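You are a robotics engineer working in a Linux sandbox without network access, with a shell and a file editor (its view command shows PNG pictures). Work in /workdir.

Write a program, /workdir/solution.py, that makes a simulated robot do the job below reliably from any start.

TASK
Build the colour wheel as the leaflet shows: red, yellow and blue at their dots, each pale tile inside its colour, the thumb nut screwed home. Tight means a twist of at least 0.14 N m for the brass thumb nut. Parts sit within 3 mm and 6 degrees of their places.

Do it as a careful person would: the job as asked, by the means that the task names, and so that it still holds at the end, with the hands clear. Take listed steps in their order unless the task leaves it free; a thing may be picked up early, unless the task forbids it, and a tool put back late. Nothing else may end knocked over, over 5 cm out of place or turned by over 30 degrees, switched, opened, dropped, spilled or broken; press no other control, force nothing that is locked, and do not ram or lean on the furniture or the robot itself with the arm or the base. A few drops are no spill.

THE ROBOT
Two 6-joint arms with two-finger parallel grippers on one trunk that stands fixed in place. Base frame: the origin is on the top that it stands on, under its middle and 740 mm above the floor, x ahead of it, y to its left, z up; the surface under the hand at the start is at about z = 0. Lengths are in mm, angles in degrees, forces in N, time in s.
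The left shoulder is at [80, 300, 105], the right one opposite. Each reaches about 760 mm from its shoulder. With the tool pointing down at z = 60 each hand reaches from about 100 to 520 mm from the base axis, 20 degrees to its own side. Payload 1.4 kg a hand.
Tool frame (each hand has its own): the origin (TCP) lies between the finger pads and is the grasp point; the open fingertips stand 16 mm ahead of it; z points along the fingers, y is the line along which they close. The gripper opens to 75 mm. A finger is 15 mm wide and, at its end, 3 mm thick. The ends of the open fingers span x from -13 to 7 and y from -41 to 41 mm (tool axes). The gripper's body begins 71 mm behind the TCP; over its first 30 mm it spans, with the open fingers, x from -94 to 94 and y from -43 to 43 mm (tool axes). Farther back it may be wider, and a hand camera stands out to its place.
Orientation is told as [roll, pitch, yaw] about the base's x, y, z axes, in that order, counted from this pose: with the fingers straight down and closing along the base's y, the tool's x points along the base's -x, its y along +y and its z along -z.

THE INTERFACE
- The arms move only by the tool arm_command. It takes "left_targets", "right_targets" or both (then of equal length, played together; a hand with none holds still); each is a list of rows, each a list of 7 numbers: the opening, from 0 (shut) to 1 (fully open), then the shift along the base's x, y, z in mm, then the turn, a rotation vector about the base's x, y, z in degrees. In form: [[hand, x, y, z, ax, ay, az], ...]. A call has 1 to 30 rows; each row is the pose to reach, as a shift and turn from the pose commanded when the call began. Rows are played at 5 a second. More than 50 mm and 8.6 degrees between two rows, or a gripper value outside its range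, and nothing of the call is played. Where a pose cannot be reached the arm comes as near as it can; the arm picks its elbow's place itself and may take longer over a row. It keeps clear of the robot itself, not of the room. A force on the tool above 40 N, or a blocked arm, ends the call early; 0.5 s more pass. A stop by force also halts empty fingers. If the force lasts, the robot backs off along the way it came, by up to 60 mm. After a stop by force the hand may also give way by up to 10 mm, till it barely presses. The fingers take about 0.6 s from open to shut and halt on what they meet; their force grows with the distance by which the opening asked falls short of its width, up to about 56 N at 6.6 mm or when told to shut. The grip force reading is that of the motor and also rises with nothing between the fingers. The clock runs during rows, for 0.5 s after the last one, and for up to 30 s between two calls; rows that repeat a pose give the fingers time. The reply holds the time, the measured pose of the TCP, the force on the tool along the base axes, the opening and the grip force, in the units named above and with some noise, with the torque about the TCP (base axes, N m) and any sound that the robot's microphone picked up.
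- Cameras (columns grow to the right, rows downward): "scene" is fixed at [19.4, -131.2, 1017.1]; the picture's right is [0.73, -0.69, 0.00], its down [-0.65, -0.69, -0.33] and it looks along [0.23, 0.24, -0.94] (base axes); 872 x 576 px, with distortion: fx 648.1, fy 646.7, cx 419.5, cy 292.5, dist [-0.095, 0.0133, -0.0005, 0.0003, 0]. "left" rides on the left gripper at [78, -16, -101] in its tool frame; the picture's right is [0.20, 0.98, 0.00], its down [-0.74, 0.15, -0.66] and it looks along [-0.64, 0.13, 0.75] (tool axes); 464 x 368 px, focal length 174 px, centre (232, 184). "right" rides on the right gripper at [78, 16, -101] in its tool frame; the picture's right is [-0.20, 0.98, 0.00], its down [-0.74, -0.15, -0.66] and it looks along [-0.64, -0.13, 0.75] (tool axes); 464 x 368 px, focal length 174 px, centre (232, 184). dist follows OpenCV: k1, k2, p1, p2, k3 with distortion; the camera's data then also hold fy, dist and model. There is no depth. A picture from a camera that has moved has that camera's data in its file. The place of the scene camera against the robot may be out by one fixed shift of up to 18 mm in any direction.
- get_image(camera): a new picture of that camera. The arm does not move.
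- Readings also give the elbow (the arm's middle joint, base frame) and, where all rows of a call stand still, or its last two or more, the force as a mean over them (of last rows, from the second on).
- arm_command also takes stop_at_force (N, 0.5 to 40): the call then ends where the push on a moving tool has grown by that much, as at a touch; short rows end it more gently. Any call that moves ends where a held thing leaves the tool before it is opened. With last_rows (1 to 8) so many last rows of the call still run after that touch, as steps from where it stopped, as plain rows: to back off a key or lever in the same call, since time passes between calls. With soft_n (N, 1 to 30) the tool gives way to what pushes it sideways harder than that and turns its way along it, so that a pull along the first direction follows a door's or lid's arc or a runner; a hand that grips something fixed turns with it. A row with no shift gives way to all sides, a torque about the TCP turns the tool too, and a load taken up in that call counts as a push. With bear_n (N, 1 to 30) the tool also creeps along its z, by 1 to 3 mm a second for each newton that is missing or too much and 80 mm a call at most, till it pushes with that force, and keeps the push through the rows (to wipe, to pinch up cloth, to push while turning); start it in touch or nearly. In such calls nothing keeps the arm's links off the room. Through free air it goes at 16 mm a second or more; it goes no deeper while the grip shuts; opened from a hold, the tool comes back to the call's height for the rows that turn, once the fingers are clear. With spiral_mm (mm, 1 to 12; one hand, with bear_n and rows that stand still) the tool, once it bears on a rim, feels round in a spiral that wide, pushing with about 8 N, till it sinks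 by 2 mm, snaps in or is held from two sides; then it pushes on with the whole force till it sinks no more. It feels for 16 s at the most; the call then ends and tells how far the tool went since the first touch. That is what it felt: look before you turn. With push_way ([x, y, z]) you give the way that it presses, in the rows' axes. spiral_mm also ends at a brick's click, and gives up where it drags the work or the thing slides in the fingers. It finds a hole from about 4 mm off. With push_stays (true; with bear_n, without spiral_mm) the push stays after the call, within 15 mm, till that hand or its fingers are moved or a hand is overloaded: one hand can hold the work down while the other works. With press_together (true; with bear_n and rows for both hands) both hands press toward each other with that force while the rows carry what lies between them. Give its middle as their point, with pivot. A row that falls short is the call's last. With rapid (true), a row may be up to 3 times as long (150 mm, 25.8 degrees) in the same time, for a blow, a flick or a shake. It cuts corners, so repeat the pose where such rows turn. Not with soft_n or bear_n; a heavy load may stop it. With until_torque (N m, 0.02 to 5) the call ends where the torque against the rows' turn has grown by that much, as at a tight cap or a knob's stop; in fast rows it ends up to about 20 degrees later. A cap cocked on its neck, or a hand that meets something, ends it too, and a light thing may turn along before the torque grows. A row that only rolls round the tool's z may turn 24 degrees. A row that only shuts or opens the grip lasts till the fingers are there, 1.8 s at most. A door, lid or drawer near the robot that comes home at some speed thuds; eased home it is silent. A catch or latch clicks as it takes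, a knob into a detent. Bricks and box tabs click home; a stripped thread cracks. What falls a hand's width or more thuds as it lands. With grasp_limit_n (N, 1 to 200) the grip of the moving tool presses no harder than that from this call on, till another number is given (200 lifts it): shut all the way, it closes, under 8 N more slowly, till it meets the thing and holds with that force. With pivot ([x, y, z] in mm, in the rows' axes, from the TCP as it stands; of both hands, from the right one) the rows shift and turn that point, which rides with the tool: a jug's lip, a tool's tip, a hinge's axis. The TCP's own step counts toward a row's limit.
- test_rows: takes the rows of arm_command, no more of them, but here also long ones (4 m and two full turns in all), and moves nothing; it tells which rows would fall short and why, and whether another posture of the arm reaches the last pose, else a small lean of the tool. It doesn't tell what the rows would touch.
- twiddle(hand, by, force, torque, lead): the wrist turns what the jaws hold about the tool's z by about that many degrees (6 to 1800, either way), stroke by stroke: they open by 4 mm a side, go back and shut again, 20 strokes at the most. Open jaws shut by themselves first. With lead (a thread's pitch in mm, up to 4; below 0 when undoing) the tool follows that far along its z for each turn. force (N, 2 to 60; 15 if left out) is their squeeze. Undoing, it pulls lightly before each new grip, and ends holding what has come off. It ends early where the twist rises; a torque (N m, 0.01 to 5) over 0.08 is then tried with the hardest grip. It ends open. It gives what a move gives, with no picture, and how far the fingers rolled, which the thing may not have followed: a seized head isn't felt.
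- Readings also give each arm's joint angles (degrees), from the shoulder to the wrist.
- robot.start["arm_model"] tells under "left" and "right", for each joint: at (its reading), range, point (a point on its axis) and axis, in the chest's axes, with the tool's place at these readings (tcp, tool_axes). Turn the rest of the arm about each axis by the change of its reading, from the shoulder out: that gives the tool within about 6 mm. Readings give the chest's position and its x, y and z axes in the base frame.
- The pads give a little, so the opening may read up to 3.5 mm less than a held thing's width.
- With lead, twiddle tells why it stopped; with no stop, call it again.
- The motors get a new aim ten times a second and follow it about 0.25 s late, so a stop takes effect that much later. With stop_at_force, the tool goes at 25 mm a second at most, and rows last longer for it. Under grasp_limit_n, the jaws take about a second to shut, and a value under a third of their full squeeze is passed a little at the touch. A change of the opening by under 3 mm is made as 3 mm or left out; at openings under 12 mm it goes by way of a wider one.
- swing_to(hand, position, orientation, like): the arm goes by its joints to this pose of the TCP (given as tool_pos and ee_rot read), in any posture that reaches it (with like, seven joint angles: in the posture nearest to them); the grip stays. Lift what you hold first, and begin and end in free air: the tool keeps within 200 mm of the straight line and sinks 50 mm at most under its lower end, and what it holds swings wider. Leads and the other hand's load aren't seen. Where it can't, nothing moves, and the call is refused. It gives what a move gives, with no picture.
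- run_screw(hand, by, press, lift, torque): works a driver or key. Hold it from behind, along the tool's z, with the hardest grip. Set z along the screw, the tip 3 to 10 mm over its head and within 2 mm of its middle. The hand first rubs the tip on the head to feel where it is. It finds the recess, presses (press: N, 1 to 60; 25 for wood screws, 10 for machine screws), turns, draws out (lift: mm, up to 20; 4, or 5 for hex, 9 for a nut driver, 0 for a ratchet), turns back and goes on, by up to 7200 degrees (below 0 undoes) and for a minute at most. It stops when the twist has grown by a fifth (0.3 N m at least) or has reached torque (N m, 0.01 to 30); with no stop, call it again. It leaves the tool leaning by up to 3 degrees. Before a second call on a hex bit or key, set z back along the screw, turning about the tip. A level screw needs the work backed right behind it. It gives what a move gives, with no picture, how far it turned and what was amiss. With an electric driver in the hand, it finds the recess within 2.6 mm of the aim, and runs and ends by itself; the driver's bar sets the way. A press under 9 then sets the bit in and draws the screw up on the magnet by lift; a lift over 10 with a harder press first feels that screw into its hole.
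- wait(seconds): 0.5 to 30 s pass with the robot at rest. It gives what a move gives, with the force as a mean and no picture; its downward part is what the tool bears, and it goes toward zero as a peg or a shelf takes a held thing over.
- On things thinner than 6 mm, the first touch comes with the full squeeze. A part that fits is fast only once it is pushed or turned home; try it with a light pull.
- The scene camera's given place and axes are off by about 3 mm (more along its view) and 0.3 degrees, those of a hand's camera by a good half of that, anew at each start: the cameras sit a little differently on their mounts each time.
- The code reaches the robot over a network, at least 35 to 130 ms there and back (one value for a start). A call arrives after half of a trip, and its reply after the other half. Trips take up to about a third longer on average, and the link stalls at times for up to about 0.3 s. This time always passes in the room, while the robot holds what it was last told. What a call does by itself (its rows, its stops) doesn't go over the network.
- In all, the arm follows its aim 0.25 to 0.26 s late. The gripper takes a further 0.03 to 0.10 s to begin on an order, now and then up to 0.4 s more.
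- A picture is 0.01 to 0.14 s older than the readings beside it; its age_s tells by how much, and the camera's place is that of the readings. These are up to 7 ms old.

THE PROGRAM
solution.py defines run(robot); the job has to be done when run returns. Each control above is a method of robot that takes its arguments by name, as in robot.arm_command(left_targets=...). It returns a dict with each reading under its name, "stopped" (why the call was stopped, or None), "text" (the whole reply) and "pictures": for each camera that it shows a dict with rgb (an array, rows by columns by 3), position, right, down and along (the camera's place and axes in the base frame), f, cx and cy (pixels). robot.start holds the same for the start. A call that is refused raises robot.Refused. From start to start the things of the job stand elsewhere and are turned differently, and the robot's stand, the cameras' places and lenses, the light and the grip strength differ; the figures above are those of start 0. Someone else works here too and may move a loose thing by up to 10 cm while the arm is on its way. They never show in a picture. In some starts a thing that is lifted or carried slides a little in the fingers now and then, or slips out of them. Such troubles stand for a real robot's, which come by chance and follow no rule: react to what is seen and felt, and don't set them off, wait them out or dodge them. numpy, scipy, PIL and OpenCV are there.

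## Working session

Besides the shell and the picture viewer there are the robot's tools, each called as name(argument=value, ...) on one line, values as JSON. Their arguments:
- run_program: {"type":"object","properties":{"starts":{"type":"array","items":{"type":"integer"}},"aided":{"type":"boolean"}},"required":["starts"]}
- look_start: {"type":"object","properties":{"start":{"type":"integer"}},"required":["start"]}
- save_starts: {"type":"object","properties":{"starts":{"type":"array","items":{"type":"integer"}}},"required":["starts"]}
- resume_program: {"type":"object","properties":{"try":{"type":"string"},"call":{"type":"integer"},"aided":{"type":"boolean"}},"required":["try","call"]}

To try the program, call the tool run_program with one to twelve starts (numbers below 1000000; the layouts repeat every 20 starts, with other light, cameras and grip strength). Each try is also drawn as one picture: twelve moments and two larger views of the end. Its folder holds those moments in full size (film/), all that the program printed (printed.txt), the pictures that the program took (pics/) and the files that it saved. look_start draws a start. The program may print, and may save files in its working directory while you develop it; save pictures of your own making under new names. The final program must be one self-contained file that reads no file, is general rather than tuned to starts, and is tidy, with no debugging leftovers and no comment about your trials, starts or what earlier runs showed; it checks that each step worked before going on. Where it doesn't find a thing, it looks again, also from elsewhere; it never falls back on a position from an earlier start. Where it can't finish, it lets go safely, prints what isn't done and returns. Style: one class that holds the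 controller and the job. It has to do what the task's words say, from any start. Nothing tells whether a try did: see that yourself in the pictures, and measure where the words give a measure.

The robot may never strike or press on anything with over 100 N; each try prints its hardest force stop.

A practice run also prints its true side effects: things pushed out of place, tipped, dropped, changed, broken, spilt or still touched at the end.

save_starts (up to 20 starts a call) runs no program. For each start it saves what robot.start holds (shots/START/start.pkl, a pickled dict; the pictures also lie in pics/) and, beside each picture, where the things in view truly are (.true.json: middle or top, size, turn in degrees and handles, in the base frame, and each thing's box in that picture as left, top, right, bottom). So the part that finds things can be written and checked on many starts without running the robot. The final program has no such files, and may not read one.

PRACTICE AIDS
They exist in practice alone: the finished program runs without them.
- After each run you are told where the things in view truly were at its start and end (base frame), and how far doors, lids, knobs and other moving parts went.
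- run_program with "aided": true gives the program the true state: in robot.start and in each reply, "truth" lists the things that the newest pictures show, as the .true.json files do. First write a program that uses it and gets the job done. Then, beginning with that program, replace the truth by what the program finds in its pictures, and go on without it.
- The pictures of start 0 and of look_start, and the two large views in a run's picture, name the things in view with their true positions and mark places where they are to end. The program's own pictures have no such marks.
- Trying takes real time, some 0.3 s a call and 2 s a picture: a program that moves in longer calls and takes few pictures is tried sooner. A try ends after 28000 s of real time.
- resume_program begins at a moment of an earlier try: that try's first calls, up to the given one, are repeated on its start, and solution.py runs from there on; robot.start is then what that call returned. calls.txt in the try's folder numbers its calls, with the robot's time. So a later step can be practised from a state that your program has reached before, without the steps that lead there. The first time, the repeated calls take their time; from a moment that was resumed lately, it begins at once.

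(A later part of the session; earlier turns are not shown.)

View /workdir/tmp/a.png

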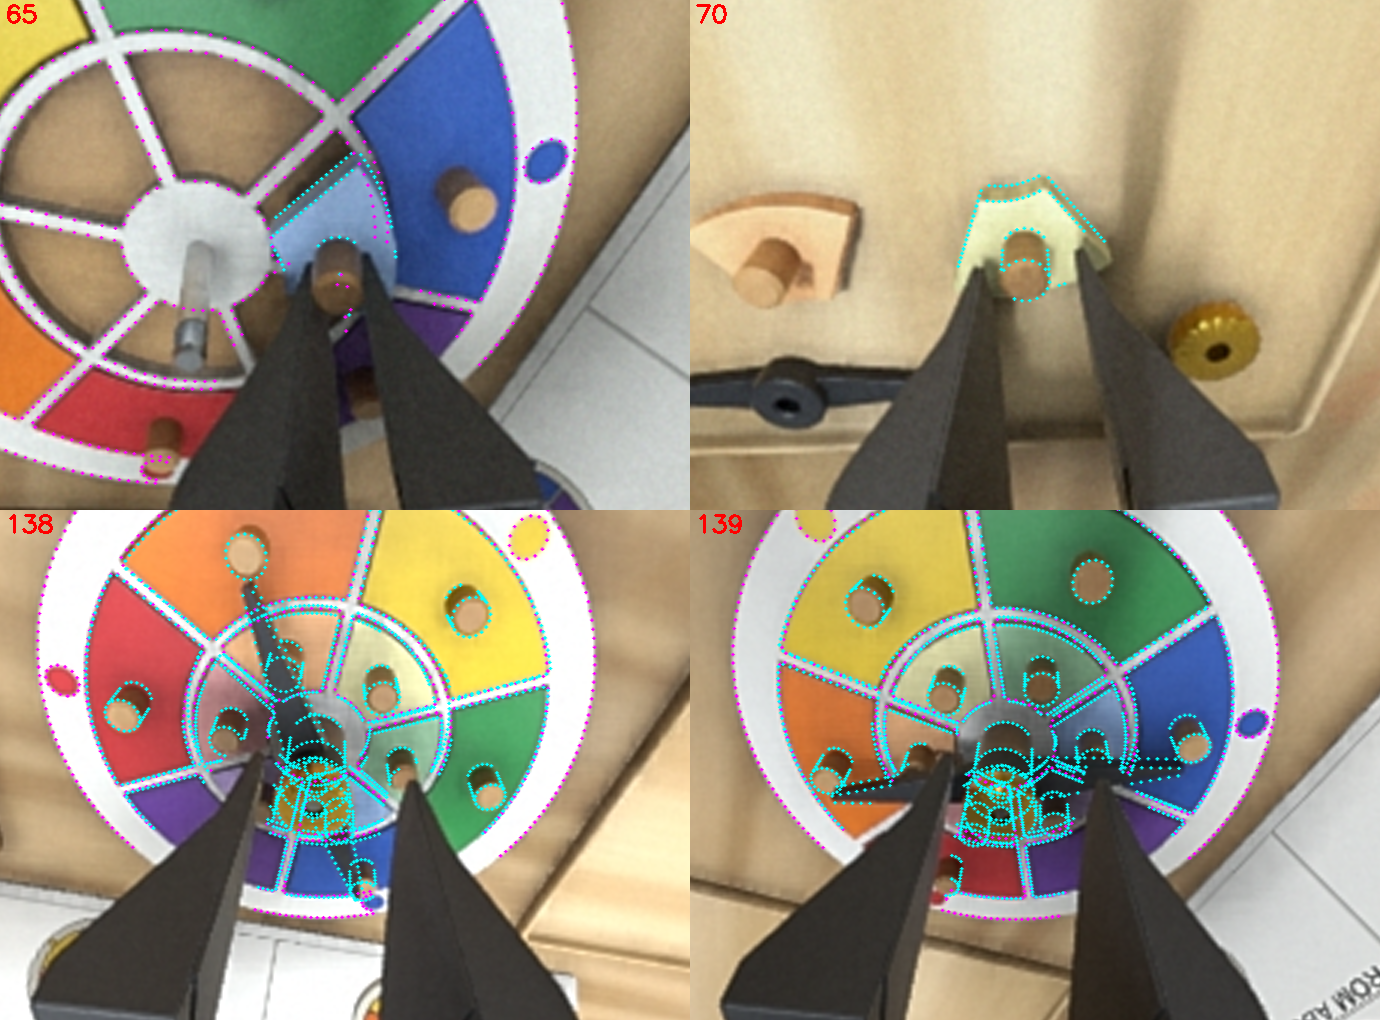

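```bash
cd /workdir && ls && wc -l src/* && cat src/a_head.py
```

```text
build.py
bundle.py
cd.py
cd2.py
col.py
dev.py
exp_body.py
exp_in.py
exp_lib.py
exp_nut.py
fitb.py
fitk.py
fk2.py
fr.py
geo.py
geo2.py
geo3.py
geo4.py
gr.py
ih.py
kin.py
lag.py
ov.py
pics
runs
shots
sm.py
solution.py
sp.py
src
src_v1
src_v2
start0
stiff.py
tmp
tp.py
tplan.py
tv.py
  476 src/a_head.py
   95 src/b_arm.py
  748 src/c_job.py
   72 src/z_dev.py
 1391 total
"""Build the colour wheel: twelve tiles, then spacer, pointer and thumb nut, in the leaflet's order.

The arms' readings are degrees off and their joints stick, so each arm is first calibrated against
the board's white lattice. Parts are found by fitting their edges in the hand cameras' pictures, and
a held part is lined up with its place in one and the same picture. Lengths in mm, angles in radians
unless a name or call says otherwise; a pose is a 4 x 4 matrix.
"""
from types import SimpleNamespace

import cv2
import numpy as np
from scipy.optimize import least_squares, linear_sum_assignment
from scipy.spatial.transform import Rotation

DEG = np.pi / 180
DOWN = np.diag([-1.0, 1.0, -1.0, 1.0])      # the tool with its fingers straight down
JOINTS = [0, 1, 3, 4, 5, 6]                 # the readings that belong to real joints
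DITHER = np.array([0.7, 1.2, -1.2, 0.9, 0.7, 0.9]) * DEG    # just beyond each joint's friction
STIFFNESS = np.array([80, 80, 80, 10, 10, 10]) * 1000.0     # of the joints, in N mm per radian
TIP = 16.0                                  # fingertips ahead of the TCP
OPEN = 75.0                                 # the widest opening
FINGER = np.array([[5, 0, 16], [-6, 0, 16], [5, 3, 16], [-6, 3, 16], [10, 0, -58], [10, 23, -58],
                   [-62, 0, -58], [-62, 23, -58], [10, 0, -72], [10, 24, -72]], float)
BODY = np.array([[-94, -43, -71], [-94, 43, -71], [94, -35, -85], [94, 35, -85]], float)    # the hand's corners

TRAY_Z, POCKET_Z, LATTICE_Z, POST_Z = 4.0, 11.5, 19.5, 69.5
BOARD_RADIUS, DOT_RADIUS = 116.0, 107.0
# The colours in the leaflet's order: the pockets' direction from the red dot (degrees), and the hue
# and saturation of the large and of the pale tile.
COLOURS = {"blue": (120, (219, 0.65), (219, 0.25)), "yellow": (240, (52, 0.7), (51, 0.3)),
           "red": (0, (358, 0.72), (0, 0.25)), "purple": (60, (277, 0.52), (275, 0.2)),
           "green": (180, (130, 0.52), (115, 0.2)), "orange": (300, (22, 0.75), (30, 0.42))}
POINTER_YAW = 300 * DEG
PITCH, TIGHT = 1.25, 0.14                   # the nut's thread, and its least twist in N m
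# How a tile goes into its pocket. Each stage: outward and upward of its seat (mm), inner edge down
# and twist (degrees), push inward and downward (N), rows. The first is where it is lined up.
TIPPING = [(3.5, 17.0, 10, 0.0, 0.0, 0.0, 0),
           (3.5, 6.5, 10, 0.0, 0.0, 0.6, 5),
           (-0.7, 6.5, 10, 0.0, 2.0, 0.5, 8),
           (-0.7, 4.0, 7, 1.5, 2.0, 1.0, 3),
           (-0.7, 2.0, 4, -1.5, 2.0, 1.5, 4),
           (0.0, 0.0, 0, 0.0, 0.0, 2.5, 4)]


# ---------------------------------------------------------------------------------------- geometry

def pose_of(shift=(0, 0, 0), turn=(0, 0, 0)):
    """The pose with this translation and rotation vector."""
    pose = np.eye(4)
    pose[:3, :3] = cv2.Rodrigues(np.array(turn, float))[0]
    pose[:3, 3] = shift
    return pose


def level_pose(x, y, z, yaw):
    return pose_of((x, y, z), (0, 0, yaw))


def inverse(pose):
    result = np.eye(4)
    result[:3, :3] = pose[:3, :3].T
    result[:3, 3] = -pose[:3, :3].T @ pose[:3, 3]
    return result


def turn_of(pose):
    return Rotation.from_matrix(pose[:3, :3]).as_rotvec()


def offset_of(pose):
    """Translation and rotation vector as six numbers."""
    return np.r_[pose[:3, 3], turn_of(pose)]


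def yaw_of(pose):
    return np.arctan2(pose[1, 0] - pose[0, 1], pose[0, 0] + pose[1, 1])


def tilt_of(pose):
    return np.arccos(np.clip(abs(pose[2, 2]), 0, 1))


def levelled(pose, z):
    return level_pose(pose[0, 3], pose[1, 3], z, yaw_of(pose))


def moved(pose, shift=(0, 0, 0), turn=(0, 0, 0)):
    """The pose turned about its own origin and shifted, both in base axes."""
    result = pose_of(turn=turn) @ pose
    result[:3, 3] = pose[:3, 3] + shift
    return result


def at_height(pose, z):
    return moved(pose, (0, 0, z - pose[2, 3]))


def between(a, b, share):
    return moved(a, share * (b[:3, 3] - a[:3, 3]), share * turn_of(b @ inverse(a)))


def carry(pose, points):
    return points @ pose[:3, :3].T + pose[:3, 3]


def gap(a, b):
    """Horizontal distance between two poses."""
    return np.hypot(*(a[:2, 3] - b[:2, 3]))


def wrap(angle, period=2 * np.pi):
    return (angle + period / 2) % period - period / 2


def axes_pose(axes, position):
    u, _, v = np.linalg.svd(np.array(axes, float).T)
    pose = np.eye(4)
    pose[:3, :3] = u @ v
    pose[:3, 3] = position
    return pose


def read_tool(reply, side):
    turn = Rotation.from_euler("xyz", reply[side + "_ee_rot"], degrees=True).as_rotvec()
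    return pose_of(reply[side + "_tool_pos"], turn) @ DOWN


def read_camera(picture):
    return axes_pose([picture["right"], picture["down"], picture["along"]], picture["position"])


# ------------------------------------------------------------------------------- shapes of the parts

def fan(first, last, count):
    angles = np.linspace(first, last, count)
    return np.c_[np.cos(angles), np.sin(angles)]


def circle(count):
    return fan(0, 2 * np.pi * (1 - 1 / count), count)


def raised(points, z):
    return np.c_[points, np.full(len(points), float(z))]


def along(normals):
    """Directions of an outline with these outward normals."""
    return raised(np.c_[-normals[:, 1], normals[:, 0]], 0)


def sector_outline(inner, outer, inset, spacing):
    """Points and outward normals of a sixth of a ring, centred on the x axis."""
    points, normals = [], []
    for radius, sign in ((outer, 1), (inner, -1)):
        half = np.pi / 6 - np.arcsin((inset + 1.8) / radius)
        rays = fan(-half, half, int(2 * half * radius / spacing) + 2)
        points.append(rays * radius)
        normals.append(rays * sign)
    for sign in (1, -1):
        ray, normal = np.array([0.75 ** 0.5, sign * 0.5]), np.array([-0.5, sign * 0.75 ** 0.5])
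        radii = np.linspace(inner + 1.8, outer - 1.8, int((outer - inner) / spacing))
        points.append(radii[:, None] * ray - inset * normal)
        normals.append(np.tile(normal, (len(radii), 1)))
    return np.vstack(points), np.vstack(normals)


def blade_outline():
    x = np.linspace(16, 70, 16)
    points = np.c_[x, 9.5 - x / 9]
    normals = np.tile(np.array([1, 9]) / np.hypot(1, 9), (len(x), 1))
    flips = [(1, 1), (1, -1), (-1, 1), (-1, -1)]
    return np.vstack([points * f for f in flips]), np.vstack([normals * f for f in flips])


def make_shape(radius, foot, top, hole, grip_z, period, outline=None, plate=None, seat_radius=0.0):
    """An upright cylinder (knob, hub or body) and perhaps a flat plate; the origin is under the cylinder."""
    points, normals = outline or (circle(24) * radius, circle(24))
    points = points - (seat_radius, 0)
    return SimpleNamespace(radius=radius, foot=foot, top=top, hole=hole, grip_z=grip_z, period=period,
                           points=points, normals=normals, plate=plate, seat_radius=seat_radius,
                           face=plate[1] if plate else top, span=np.linalg.norm(points, axis=1).max() + 2)


LARGE = make_shape(6.5, 10, 27, 0, 26.0, 2 * np.pi, sector_outline(58.7, 97.3, 2.7, 2.6), (0, 10), 78.0)
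SMALL = make_shape(6.5, 10, 27, 0, 26.0, 2 * np.pi, sector_outline(22.7, 53.3, 2.7, 1.8), (0, 10), 38.0)
SPACER = make_shape(11.9, 1, 24, 4.4, 25.0, 0)
POINTER = make_shape(13.0, 0, 14, 4.4, 19.0, np.pi, blade_outline(), (1.5, 8.4))
NUT = make_shape(13.3, 3, 14, 4.2, 19.0, 0)


def part_edges(shape, eye):
    """Points and directions of the edges that show from an eye given in the part's frame."""
    points, directions = [], []

    def add(xy, normals, z, shown):
        points.append(raised(xy[shown], z))
        directions.append(along(normals[shown]))

    def facing(xy, normals, slant=0.22):
        return ((eye[:2] - xy) * normals).sum(1) > slant * eye[2]

    if shape.plate:
        xy, normals = shape.points, shape.normals
        wall = facing(xy, normals, 0)       # of a wall seen at a grazing angle only the foot shows clearly
        for z, shown in ((shape.plate[1], ~wall | facing(xy, normals)), (shape.plate[0], wall)):
            sight = (eye[:2] - xy) * (shape.top - z) / (eye[2] - z)
            nearest = np.clip(-(xy * sight).sum(1) / ((sight ** 2).sum(1) + 1e-9), 0, 1)
            clear = np.linalg.norm(xy + nearest[:, None] * sight, axis=1) > shape.radius + 2
            add(xy, normals, z, shown & clear)
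    rays = circle(int(shape.radius * 3))
    add(rays * shape.radius, rays, shape.top, slice(None))
    if shape.hole:
        add(circle(16) * shape.hole, circle(16), shape.top, slice(None))
    if shape is not POINTER:
        add(rays * shape.radius, rays, shape.foot, facing(rays * shape.radius, rays))
        if np.hypot(*eye[:2]) > 0.3 * eye[2]:
            heights = np.arange(shape.foot + 2, shape.top - 1, 2.5)
            flank = np.arccos(min(1, shape.radius / np.hypot(*eye[:2])))
            for angle in np.arctan2(eye[1], eye[0]) + np.array([flank, -flank]):
                points.append(np.c_[np.tile(fan(angle, angle, 1) * shape.radius, (len(heights), 1)), heights])
                directions.append(np.tile([0, 0, 1.0], (len(heights), 1)))
    return np.vstack(points), np.vstack(directions)


def board_edges():
    """Edges of the white lattice and its dots, at z = 0, each running with the white on its left."""
    points, normals = [circle(200) * BOARD_RADIUS], [circle(200)]
    for angle in range(0, 360, 60):
        turn = level_pose(0, 0, 0, angle * DEG)[:2, :2].T
        for inner, outer in ((58, 98), (22, 54)):
            xy, out = sector_outline(inner, outer, 2, 3.5)
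            points.append(xy @ turn)
            normals.append(-out @ turn)
        if angle % 120 == 0:
            points.append((circle(14) * 6.5 + (DOT_RADIUS, 0)) @ turn)
            normals.append(-circle(14) @ turn)
    return raised(np.vstack(points), 0), along(np.vstack(normals))


BOARD_EDGES = board_edges()


# ------------------------------------------------------------------------------------------ pictures

def project(view, points):
    """Pixels of points given in the base frame; points behind the camera land outside the picture."""
    local = (points - view.pose[:3, 3]) @ view.pose[:3, :3]
    pixels = view.f * local[..., :2] / np.maximum(local[..., 2:], 1) + view.centre
    return np.where(local[..., 2:] > 1, np.clip(pixels, -4000, 4000), -4000.0)


def sample(image, pixels, outside=0):
    pixels = np.atleast_2d(pixels).astype(np.float32)
    grid = pixels.reshape(len(pixels), -1, 2)
    values = cv2.remap(image, grid, None, cv2.INTER_LINEAR, borderMode=cv2.BORDER_CONSTANT,
                       borderValue=(outside,) * 4)
    return values.reshape(pixels.shape[:-1] + image.shape[2:])


def cover(mask, pixels, margin):
    """Mark the convex hull of these pixels, and a margin round it."""
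    hull = cv2.convexHull(np.round(pixels).astype(np.int32))
    cv2.fillConvexPoly(mask, hull, 1)
    cv2.polylines(mask, [hull], True, 1, 2 * margin + 1)


def top_view(view, centre, half, z, scale):
    """The picture laid onto a level plane (rows along x, columns along y), where it's valid, and the grid."""
    steps = np.arange(-half, half, 1 / scale)
    x, y = np.meshgrid(centre[0] + steps, centre[1] + steps, indexing="ij")
    grid = np.stack([x, y, np.full_like(x, z)], -1)
    pixels = project(view, grid)
    return sample(view.image, pixels), sample(view.hidden, pixels, 1) == 0, grid


def peaks(score, count, radius, least):
    """Indices of the highest local maxima."""
    tops = (score == cv2.dilate(score, np.ones((2 * radius + 1,) * 2))) & (score > least)
    places = np.argwhere(tops)
    return [tuple(p) for p in places[np.argsort(-score[tops])[:count]]]


def seek_edges(view, points, directions, reach, white):
    """Look across each model edge for one in the picture: where it should be, its normal, how far off it is."""
    pixels = project(view, points)
    usable = sample(view.hidden, pixels, 1) == 0
    points, pixels = points[usable], pixels[usable]
    if len(points) == 0:
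        return points, pixels, pixels, np.zeros(0)
    run = project(view, points + 0.3 * directions[usable]) - pixels
    run /= np.linalg.norm(run, axis=1, keepdims=True) + 1e-9
    normals = np.c_[-run[:, 1], run[:, 0]]
    steps = np.arange(-np.ceil(2 * reach) - 2, np.ceil(2 * reach) + 3) / 2
    line = pixels[:, None] + normals[:, None] * steps[:, None]
    profile = sum(sample(view.image, line + side * run[:, None]) for side in (-1, 0, 1)) / 3
    if white:
        slope = profile[:, :-2].min(2) - profile[:, 2:].min(2)
    else:
        slope = np.linalg.norm(profile[:, :-2] - profile[:, 2:], axis=2)
    slope *= sample(view.hidden, line[:, 1:-1], 1) == 0
    before, middle, after, steps = slope[:, :-2], slope[:, 1:-1], slope[:, 2:], steps[2:-2]
    strength = np.where((middle >= before) & (middle >= after) & (middle > 5), middle, 0)
    worth = np.sqrt(strength) if white else np.minimum(strength, 30)
    best = np.argmax(worth * np.exp(-0.5 * (steps / reach) ** 2), axis=1)
    a, b, c, found = (values[np.arange(len(best)), best] for values in (before, middle, after, strength))
    offsets = steps[best] + 0.25 * (a - c) / np.minimum(a - 2 * b + c, -1e-6)
    return points, pixels, normals, np.where(found > 0, offsets, np.nan)


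def fit_edges(view, shape, pose, sigma, reaches=(4, 2.5, 1.5, 1.5), prior=None, axes=None):
    """Refine the pose of a part (or of the board, without a shape) until its edges lie on the picture's.

    sigma is the spread (mm, degrees) round the prior, in the axes of another pose; both are the given pose
    unless named. The result tells how many edge points were in sight and which share of them matched.
    """
    from_prior = inverse(pose if prior is None else prior)
    scaled = np.kron(np.eye(2), np.eye(3) if axes is None else (from_prior @ axes)[:3, :3]) / sigma
    scaled[:, 3:] /= DEG
    firmness = scaled @ scaled.T
    share, count = 0.0, 0
    for reach in reaches:
        local, directions = part_edges(shape, carry(inverse(pose), view.pose[:3, 3])) if shape else BOARD_EDGES
        points, pixels, normals, offsets = seek_edges(view, carry(pose, local), directions @ pose[:3, :3].T,
                                                      reach, shape is None)
        count, found = len(points), np.isfinite(offsets)
        if found.sum() < 8:
            return SimpleNamespace(pose=pose, share=0.0, count=count)
        points, normals, offsets = points[found], normals[found], offsets[found]
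        seen = carry(inverse(view.pose), points)
        pull = np.c_[normals, -(normals * seen[:, :2]).sum(1) / seen[:, 2]] * view.f / seen[:, 2:]
        pull = pull @ view.pose[:3, :3].T @ pose[:3, :3]
        jacobian = np.c_[pull, np.cross(carry(inverse(pose), points), pull)]
        so_far, step = offset_of(from_prior @ pose), np.zeros(6)
        for width in reach * np.array([1, 0.6, 0.4, 0.3, 0.3]):
            weights = 1 / (1 + ((offsets - jacobian @ step) / width) ** 2) / (0.4 * reach) ** 2
            information = jacobian.T @ (jacobian * weights[:, None]) + firmness
            step = np.linalg.solve(information, jacobian.T @ (weights * offsets) - firmness @ so_far)
        pose = pose @ pose_of(step[:3], step[3:])
        share = (abs(offsets - jacobian @ step) < 0.7).sum() / count
    return SimpleNamespace(pose=pose, share=share, count=count)


def share_of(fit):
    return fit.share


def colour_of(view, shape, pose):
    """Hue (degrees), saturation and brightness (0 to 1) of a part's upper face."""
    if shape.plate:
        xy = shape.points - shape.normals * (1.0 if shape is POINTER else 3.0)
    else:
        xy = shape.normals * (shape.radius + shape.hole) / 2
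    pixels = project(view, carry(pose, raised(xy, shape.face)))
    shown = sample(view.hidden, pixels, 1) == 0
    if not shown.any():
        return np.zeros(3)
    rgb = np.median(sample(view.image, pixels[shown]), axis=0) / view.white / 255
    return cv2.cvtColor(rgb.astype(np.float32).reshape(1, 1, 3), cv2.COLOR_RGB2HSV).ravel()


def spot_parts(view, shape, floor, centre, half, count):
    """Things of this shape lying on a floor near the centre, the best matches first."""
    scale = 0.7
    image, valid, grid = top_view(view, centre, half + shape.span, floor + shape.face, scale)
    dx, dy = (cv2.Sobel(image, cv2.CV_32F, *order) / 8 for order in ((0, 1), (1, 0)))
    weight = cv2.erode(valid.astype(np.uint8), np.ones((3, 3))) / ((dx ** 2 + dy ** 2).sum(2) + 40)
    fields = [cv2.GaussianBlur((field.sum(2) * weight).astype(np.float32), (0, 0), 0.9)
              for field in (dx ** 2 - dy ** 2, 2 * dx * dy)]
    points, normals = shape.points, shape.normals
    if shape.hole:
        points, normals = np.vstack([points, circle(8) * shape.hole]), np.vstack([normals, circle(8)])
    middle = int(shape.span * scale) + 1
    yaws = np.arange(0, shape.period - 1e-6, 3.5 / shape.span) if shape.period else [0.0]
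    best, best_yaw = np.zeros(valid.shape, np.float32), np.zeros(valid.shape)
    for yaw in yaws:
        turn = level_pose(0, 0, 0, yaw)[:2, :2].T
        cells = tuple(np.round(points @ turn * scale).astype(int).T + middle)
        doubled = 2 * (np.arctan2(normals[:, 1], normals[:, 0]) + yaw)
        score = 0
        for field, wave in zip(fields, (np.cos, np.sin)):
            kernel = np.zeros((2 * middle + 1,) * 2, np.float32)
            np.add.at(kernel, cells, wave(doubled) / len(points))
            score = score + cv2.filter2D(field, -1, kernel, borderType=cv2.BORDER_CONSTANT)
        best_yaw[score > best] = yaw
        best = np.maximum(best, score)
    fits = []
    for cell in peaks(best, count, 2, 0.2):
        away = np.r_[grid[cell][:2] - view.pose[:2, 3], 0] / (view.pose[2, 3] - floor)
        for slide in (0, 5):
            start = level_pose(*(np.r_[grid[cell][:2], floor] + slide * away), best_yaw[cell])
            fits.append(fit_edges(view, shape, start, (20, 20, 1.5, 0.7, 0.7, 20), (3, 2, 1.5)))
    found = []
    for fit in sorted(fits, key=lambda fit: -fit.share):
        if fit.share > 0.45 and fit.count > 30 and all(gap(fit.pose, other.pose) > 18 for other in found):
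            whole = len(part_edges(shape, carry(inverse(fit.pose), view.pose[:3, 3]))[0])
            fit.shape, fit.worth = shape, fit.share * np.sqrt(min(1, fit.count / whole))
            fit.colour = colour_of(view, shape, fit.pose)
            found.append(fit)
    return found


def turn_to_dots(view, pose):
    """The board's pose turned in sixths till its x axis points at the red dot, and how clear that is."""
    rays = raised(circle(6) * DOT_RADIUS, 0)
    pixels = project(view, carry(pose, rays))
    beside = project(view, carry(pose @ level_pose(0, 0, 0, 8 * DEG), rays))
    shown = (sample(view.hidden, pixels, 1) == 0) & (sample(view.hidden, beside, 1) == 0)
    ratio = (sample(view.image, pixels) + 5) / (sample(view.image, beside) + 5)
    tints = np.array([[1, 0.3, 0.3], [1, 1, 1], [0.35, 0.5, 0.95], [1, 1, 1], [1, 0.95, 0.35], [1, 1, 1]])
    ratio /= ratio.max(1, keepdims=True)
    misfit = [(((np.roll(ratio, -k, 0) - tints) ** 2).sum(1) * np.roll(shown, -k)).sum() for k in range(6)]
    first, second = np.argsort(misfit)[:2]
    return pose @ level_pose(0, 0, 0, first * np.pi / 3), misfit[second] - misfit[first]


def spot_board(view, pivot, tilts):
    """Search a whole picture for the board, allowing for a hand that leans by these tilts about the pivot."""
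    scale, trials = 0.4, []
    radii = np.hypot(*np.mgrid[-52:53, -52:53]) / scale
    rim, around = (radii > 99) & (radii < 115), (abs(radii - DOT_RADIUS) > 11) & (abs(radii - DOT_RADIUS) < 21)
    for tilt in tilts:
        lean = pose_of(pivot, np.r_[tilt, 0]) @ pose_of(-pivot)
        leaning = SimpleNamespace(**{**vars(view), "pose": lean @ view.pose})
        image, valid, grid = top_view(leaning, pivot, 400, LATTICE_Z, scale)
        whiteness = image.min(2) / (image.max(2) + 30) * valid
        sums = [[cv2.filter2D(layer.astype(np.float32), -1, (band / band.sum()).astype(np.float32),
                              borderType=cv2.BORDER_CONSTANT) for layer in (whiteness, valid)]
                for band in (rim, around)]
        (inside, inside_seen), (outside, outside_seen) = sums
        score = (inside / (inside_seen + 1e-3) - outside / (outside_seen + 1e-3)) * np.sqrt(abs(inside_seen))
        score[np.minimum(inside_seen, outside_seen) < 0.25] = 0
        trials += [(score[cell], inverse(lean), grid[cell]) for cell in peaks(score, 2, 8, 0.03)]
    spread = 0.7 if len(tilts) == 1 else 4
    sigma, fits = (30, 30, 4 * spread, spread, spread, 30), []
    for _, unlean, centre in sorted(trials, key=lambda trial: -trial[0])[:4]:
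        for yaw in np.arange(0, 60, 10) * DEG:
            fits.append(fit_edges(view, None, unlean @ level_pose(*centre, yaw), sigma, (9, 6, 4, 2.5, 1.5)))
    best = max(fits, key=lambda fit: fit.share * fit.count, default=None)
    if best is None or best.share < 0.5 or best.count < 150:
        return None
    pose, clarity = turn_to_dots(view, best.pose)
    return fit_edges(view, None, pose, sigma, (2, 1.5)) if clarity > 0.12 else None


def rim_colours(view, board):
    """Samples of the board's white rim."""
    pixels = project(view, carry(board, raised(circle(90) * DOT_RADIUS, 0)))
    return sample(view.image, pixels)[sample(view.hidden, pixels, 1) == 0]


def white_of(samples):
    """A camera's colour cast, from samples of something white that aren't overexposed."""
    samples = samples[np.argsort(samples.max(1))]
    samples = samples[:max(40, (samples.max(1) < 250).sum())]
    return np.median(samples / samples.max(1, keepdims=True), axis=0)


def hide(view, shape, pose, margin):
    """Mark the pixels that a part hides."""
    for outline, heights in ((circle(16) * shape.radius, (shape.foot, shape.top)), (shape.points, shape.plate)):
        if heights:
            corners = np.vstack([raised(outline, z) for z in heights])
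            cover(view.hidden, project(view, carry(pose, corners)), margin)


def make_view(picture, pose, tool, opening, white):
    """A hand camera's picture with its true pose, and the pixels that the gripper hides."""
    image = cv2.GaussianBlur(np.asarray(picture["rgb"], np.float32), (0, 0), 0.6)
    view = SimpleNamespace(image=image, pose=pose, f=picture["f"], white=white,
                           centre=np.array([picture["cx"], picture["cy"]]) - 0.5,
                           hidden=np.ones(image.shape[:2], np.uint8))
    view.hidden[3:int(0.68 * len(image)), 3:-3] = 0
    for side in (1, -1):
        cover(view.hidden, project(view, carry(tool, (FINGER + (0, opening / 2, 0)) * (1, side, 1))), 3)
    return view
```

```bash
cd /workdir && cat src/b_arm.py && cat build.py && cat src/z_dev.py
```

```text
# -------------------------------------------------------------------------------------------- an arm

def describe_arm(start, side):
    """An arm's geometry, and room for what is learnt about it."""
    model, chest = start["arm_model"][side], np.array(start["chest position"])
    axes, tool = np.array(model["axis"], float)[JOINTS], read_tool(start, side)
    arm = SimpleNamespace(side=side, sign=1 if side == "left" else -1,
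                          at=np.radians(model["at"])[JOINTS], limits=np.radians(model["range"])[JOINTS],
                          axes=axes / np.linalg.norm(axes, axis=1, keepdims=True),
                          points=np.array(model["point"])[JOINTS] + chest,
                          home=axes_pose(model["tool_axes"], model["tcp"] + chest),
                          mount=inverse(tool) @ read_camera(start["pictures"][side]),
                          errors=np.zeros(15), white=np.ones(3), aim=tool, opening=OPEN, board=None, parked=True)
    arm.joints = solve(arm, tool, arm.at)
    return arm


def forward(arm, joints):
    """The tool's pose as the arm reads it, and its Jacobian."""
    pose, axes, points = np.eye(4), [], []
    for axis, point, angle in zip(arm.axes, arm.points, joints - arm.at):
        axes.append(pose[:3, :3] @ axis)
        points.append(pose[:3, :3] @ point + pose[:3, 3])
        link = pose_of(turn=axis * angle)
        link[:3, 3] = point - link[:3, :3] @ point
        pose = pose @ link
    pose = pose @ arm.home
    return pose, np.vstack([np.cross(axes, pose[:3, 3] - points).T, np.transpose(axes)])


def solve(arm, pose, joints):
    """Joint readings for a pose as the arm reads it, or None."""
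    for _ in range(25):
        now, jacobian = forward(arm, joints)
        miss = np.r_[pose[:3, 3] - now[:3, 3], turn_of(pose @ inverse(now))]
        if abs(miss).max() < 1e-3:
            return joints
        step = np.linalg.lstsq(jacobian, miss, rcond=None)[0]
        joints = joints + step * min(1, 0.5 / abs(step).max())
    return None


def true_tool(arm, joints, errors=None):
    """Where the tool really is. The errors are six joint offsets, six of the camera's mount and a shift."""
    errors = arm.errors if errors is None else errors
    return moved(forward(arm, joints + errors[:6])[0], errors[12:])


def true_mount(arm, errors=None):
    errors = arm.errors if errors is None else errors
    return arm.mount @ pose_of(errors[6:9], errors[9:12])


def bearing(arm, pose):
    """Direction from the arm's base to a pose."""
    return np.arctan2(pose[1, 3] - arm.points[0, 1], pose[0, 3] - arm.points[0, 0])


def joints_for(arm, tool):
    """Joint readings that truly bring the tool to this pose, whatever the joints' limits, or None."""
    heading = bearing(arm, tool @ pose_of((-44, 0, -120)))
    roll = wrap(yaw_of(tool @ DOWN) - heading)
    seed = np.r_[heading / arm.axes[0, 2], np.radians([25, 85, 60, 90]), roll / arm.axes[5, 2]]
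    joints = solve(arm, moved(tool, -arm.errors[12:]), seed)
    return None if joints is None else joints - arm.errors[:6]


def leeway(arm, joints):
    """How far the joints are from their limits."""
    if joints is None:
        return -np.inf
    return min((joints - arm.limits[:, 0]).min(), (arm.limits[:, 1] - joints).min())


def joints_leaning(arm, tool):
    """Joint readings for the pose, with the fingers leaning outward as far as the wrist's limit demands."""
    heading = bearing(arm, tool)
    for lean in np.arange(0, 45, 2) * DEG:
        joints = joints_for(arm, moved(tool, turn=lean * np.array([np.sin(heading), -np.cos(heading), 0])))
        if leeway(arm, joints) > 2 * DEG:
            return joints
    return None


def joints_pushing(arm, tool, force):
    """The joints' aim with which the tool, held at this pose, pushes with this force."""
    joints = joints_leaning(arm, tool)
    return None if joints is None else joints + forward(arm, joints)[1][:3].T @ force / STIFFNESS


def upright(x, y, z, yaw, lean=0.0):
    """A tool pose with the fingers down, or leaning away from the camera."""
    return level_pose(x, y, z, yaw) @ DOWN @ pose_of(turn=(0, -lean, 0))
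"""build.py final | dev [main.py [run_dir ncall]]"""
import sys,re,pickle,base64,zlib
from types import SimpleNamespace
src=''.join(open(f'src/{n}.py').read() for n in ('a_head','b_arm','c_job'))
if sys.argv[1]=='final':
    src=''.join(l for l in src.splitlines(True) if '#DEV' not in l)
else:
    state=None
    if len(sys.argv)>3:
        state=base64.b64encode(zlib.compress(pickle.load(open(sys.argv[3]+'/log.pkl','rb'))[1][int(sys.argv[4])][1])).decode()
    src+=open('src/z_dev.py').read()+f'STATE = {state!r}\n'
    src+=open(sys.argv[2]).read() if len(sys.argv)>2 else 'def MAIN(job): job.work()\n'
compile(src,'solution.py','exec')
open('solution.py','w').write(src); print(len(src.splitlines()),'lines')


import pickle, traceback, time as _time, base64, zlib
np.set_printoptions(precision=2, suppress=True, linewidth=200)
def _fmt(v):
    if isinstance(v, (float, np.floating)): return '%.2f' % v
    if isinstance(v, (np.ndarray, list, tuple)):
        try: return '[' + ' '.join('%.2f' % x for x in np.ravel(v)) + ']'
        except Exception: return str(v)
    return str(v)
def _shape_name(s): return None if s is None else [n for n in ('LARGE', 'SMALL', 'SPACER', 'POINTER', 'NUT') if globals()[n] is s][0]
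class Proxy:
    def __init__(self, robot): self._r = robot; self.truth = robot.start.get('truth'); self.history = []
    def __getattr__(self, name): return getattr(self._r, name)
    def get_image(self, **k):
        r = self._r.get_image(**k); self.truth = r.get('truth'); self.history.append(self.truth); return r
class Dev(ColourWheel):
    def truth(self, part, pose):
        T = self.robot.truth or []
        T = T.get('things', []) if isinstance(T, dict) else T
        key = part.name.replace('pale', 'small pale')
        for t in T:
            if key in t['name']: return 'dz %.1f tilt %s' % (t['foot_top_z'][1] - pose[2, 3] - part.shape.top, t['tilt'])
    def __init__(self, robot):
        robot = Proxy(robot)
        self.events = []; self.ncall = 0; self.npic = 0; self.out = open('notes.txt', 'w'); self.states = {}; self.t0 = _time.time()
        if STATE is None: super().__init__(robot)
        else:
            self.robot, self.reply = robot, robot.start
            d = pickle.loads(zlib.decompress(base64.b64decode(STATE)))
            for p in d['parts']:
                p.shape = globals()[p.shape]
                if p.seen is not None: p.seen.shape = p.shape
            vars(self).update(d)
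            if 'left_width' not in self.reply: self.reply = d['last_reply']
    def note(self, *a):
        print('%6.1f c%d p%d' % (self.reply['time_s'], self.ncall, self.npic), *map(_fmt, a), file=self.out, flush=True)
    def log(self, kind, *a):
        if kind == 'call':
            self.ncall += 1
            control, arm, args = a
            r = {k: v for k, v in self.reply.items() if k not in ('pictures', 'truth')}
            self.events.append(('call', self.ncall, control, arm.side, args, r, arm.joints))
            if self.reply['stopped']: self.note('STOPPED', self.reply['stopped'])
            elif 'short' in self.reply['text'] or 'reach' in self.reply['text']: self.note('TEXT', self.reply['text'][:300].replace('\n', ' | '))
        elif kind == 'view':
            self.ncall += 1; self.npic += 1
            arm, picture, view = a
            self.events.append(('view', self.npic, arm.side, dict(f=picture['f'], cx=picture['cx'], cy=picture['cy'], white=arm.white), view.pose, self.tool(arm), self.width(arm), arm.joints, self.ncall))
        elif kind == 'fit':
            self.events.append(('fit', self.npic, _shape_name(a[0]), a[1].pose, a[1].share, a[1].count))
    def checkpoint(self, name):
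        d = {k: v for k, v in vars(self).items() if k not in ('robot', 'reply', 'events', 'out', 'states', 't0')}
        d['last_reply'] = {k: v for k, v in self.reply.items() if k not in ('pictures', 'truth')}
        shapes = [p.shape for p in self.parts]
        for p in self.parts:
            p.shape = _shape_name(p.shape)
            if p.seen is not None: p.seen.shape = None
        self.states[self.ncall] = (name, pickle.dumps(d))
        for p, s in zip(self.parts, shapes):
            p.shape = s
            if p.seen is not None: p.seen.shape = s
        self.note('CHECKPOINT', name)
def run(robot):
    job = Dev(robot)
    try:
        MAIN(job)
    except Exception:
        job.note(traceback.format_exc()); print(traceback.format_exc()[-300:])
    job.note('END real', _time.time() - job.t0)
    pickle.dump((job.events, job.states, job.robot.history), open('log.pkl', 'wb'))
    print('time', job.reply['time_s'], 'placed', sum(p.placed for p in job.parts))
```

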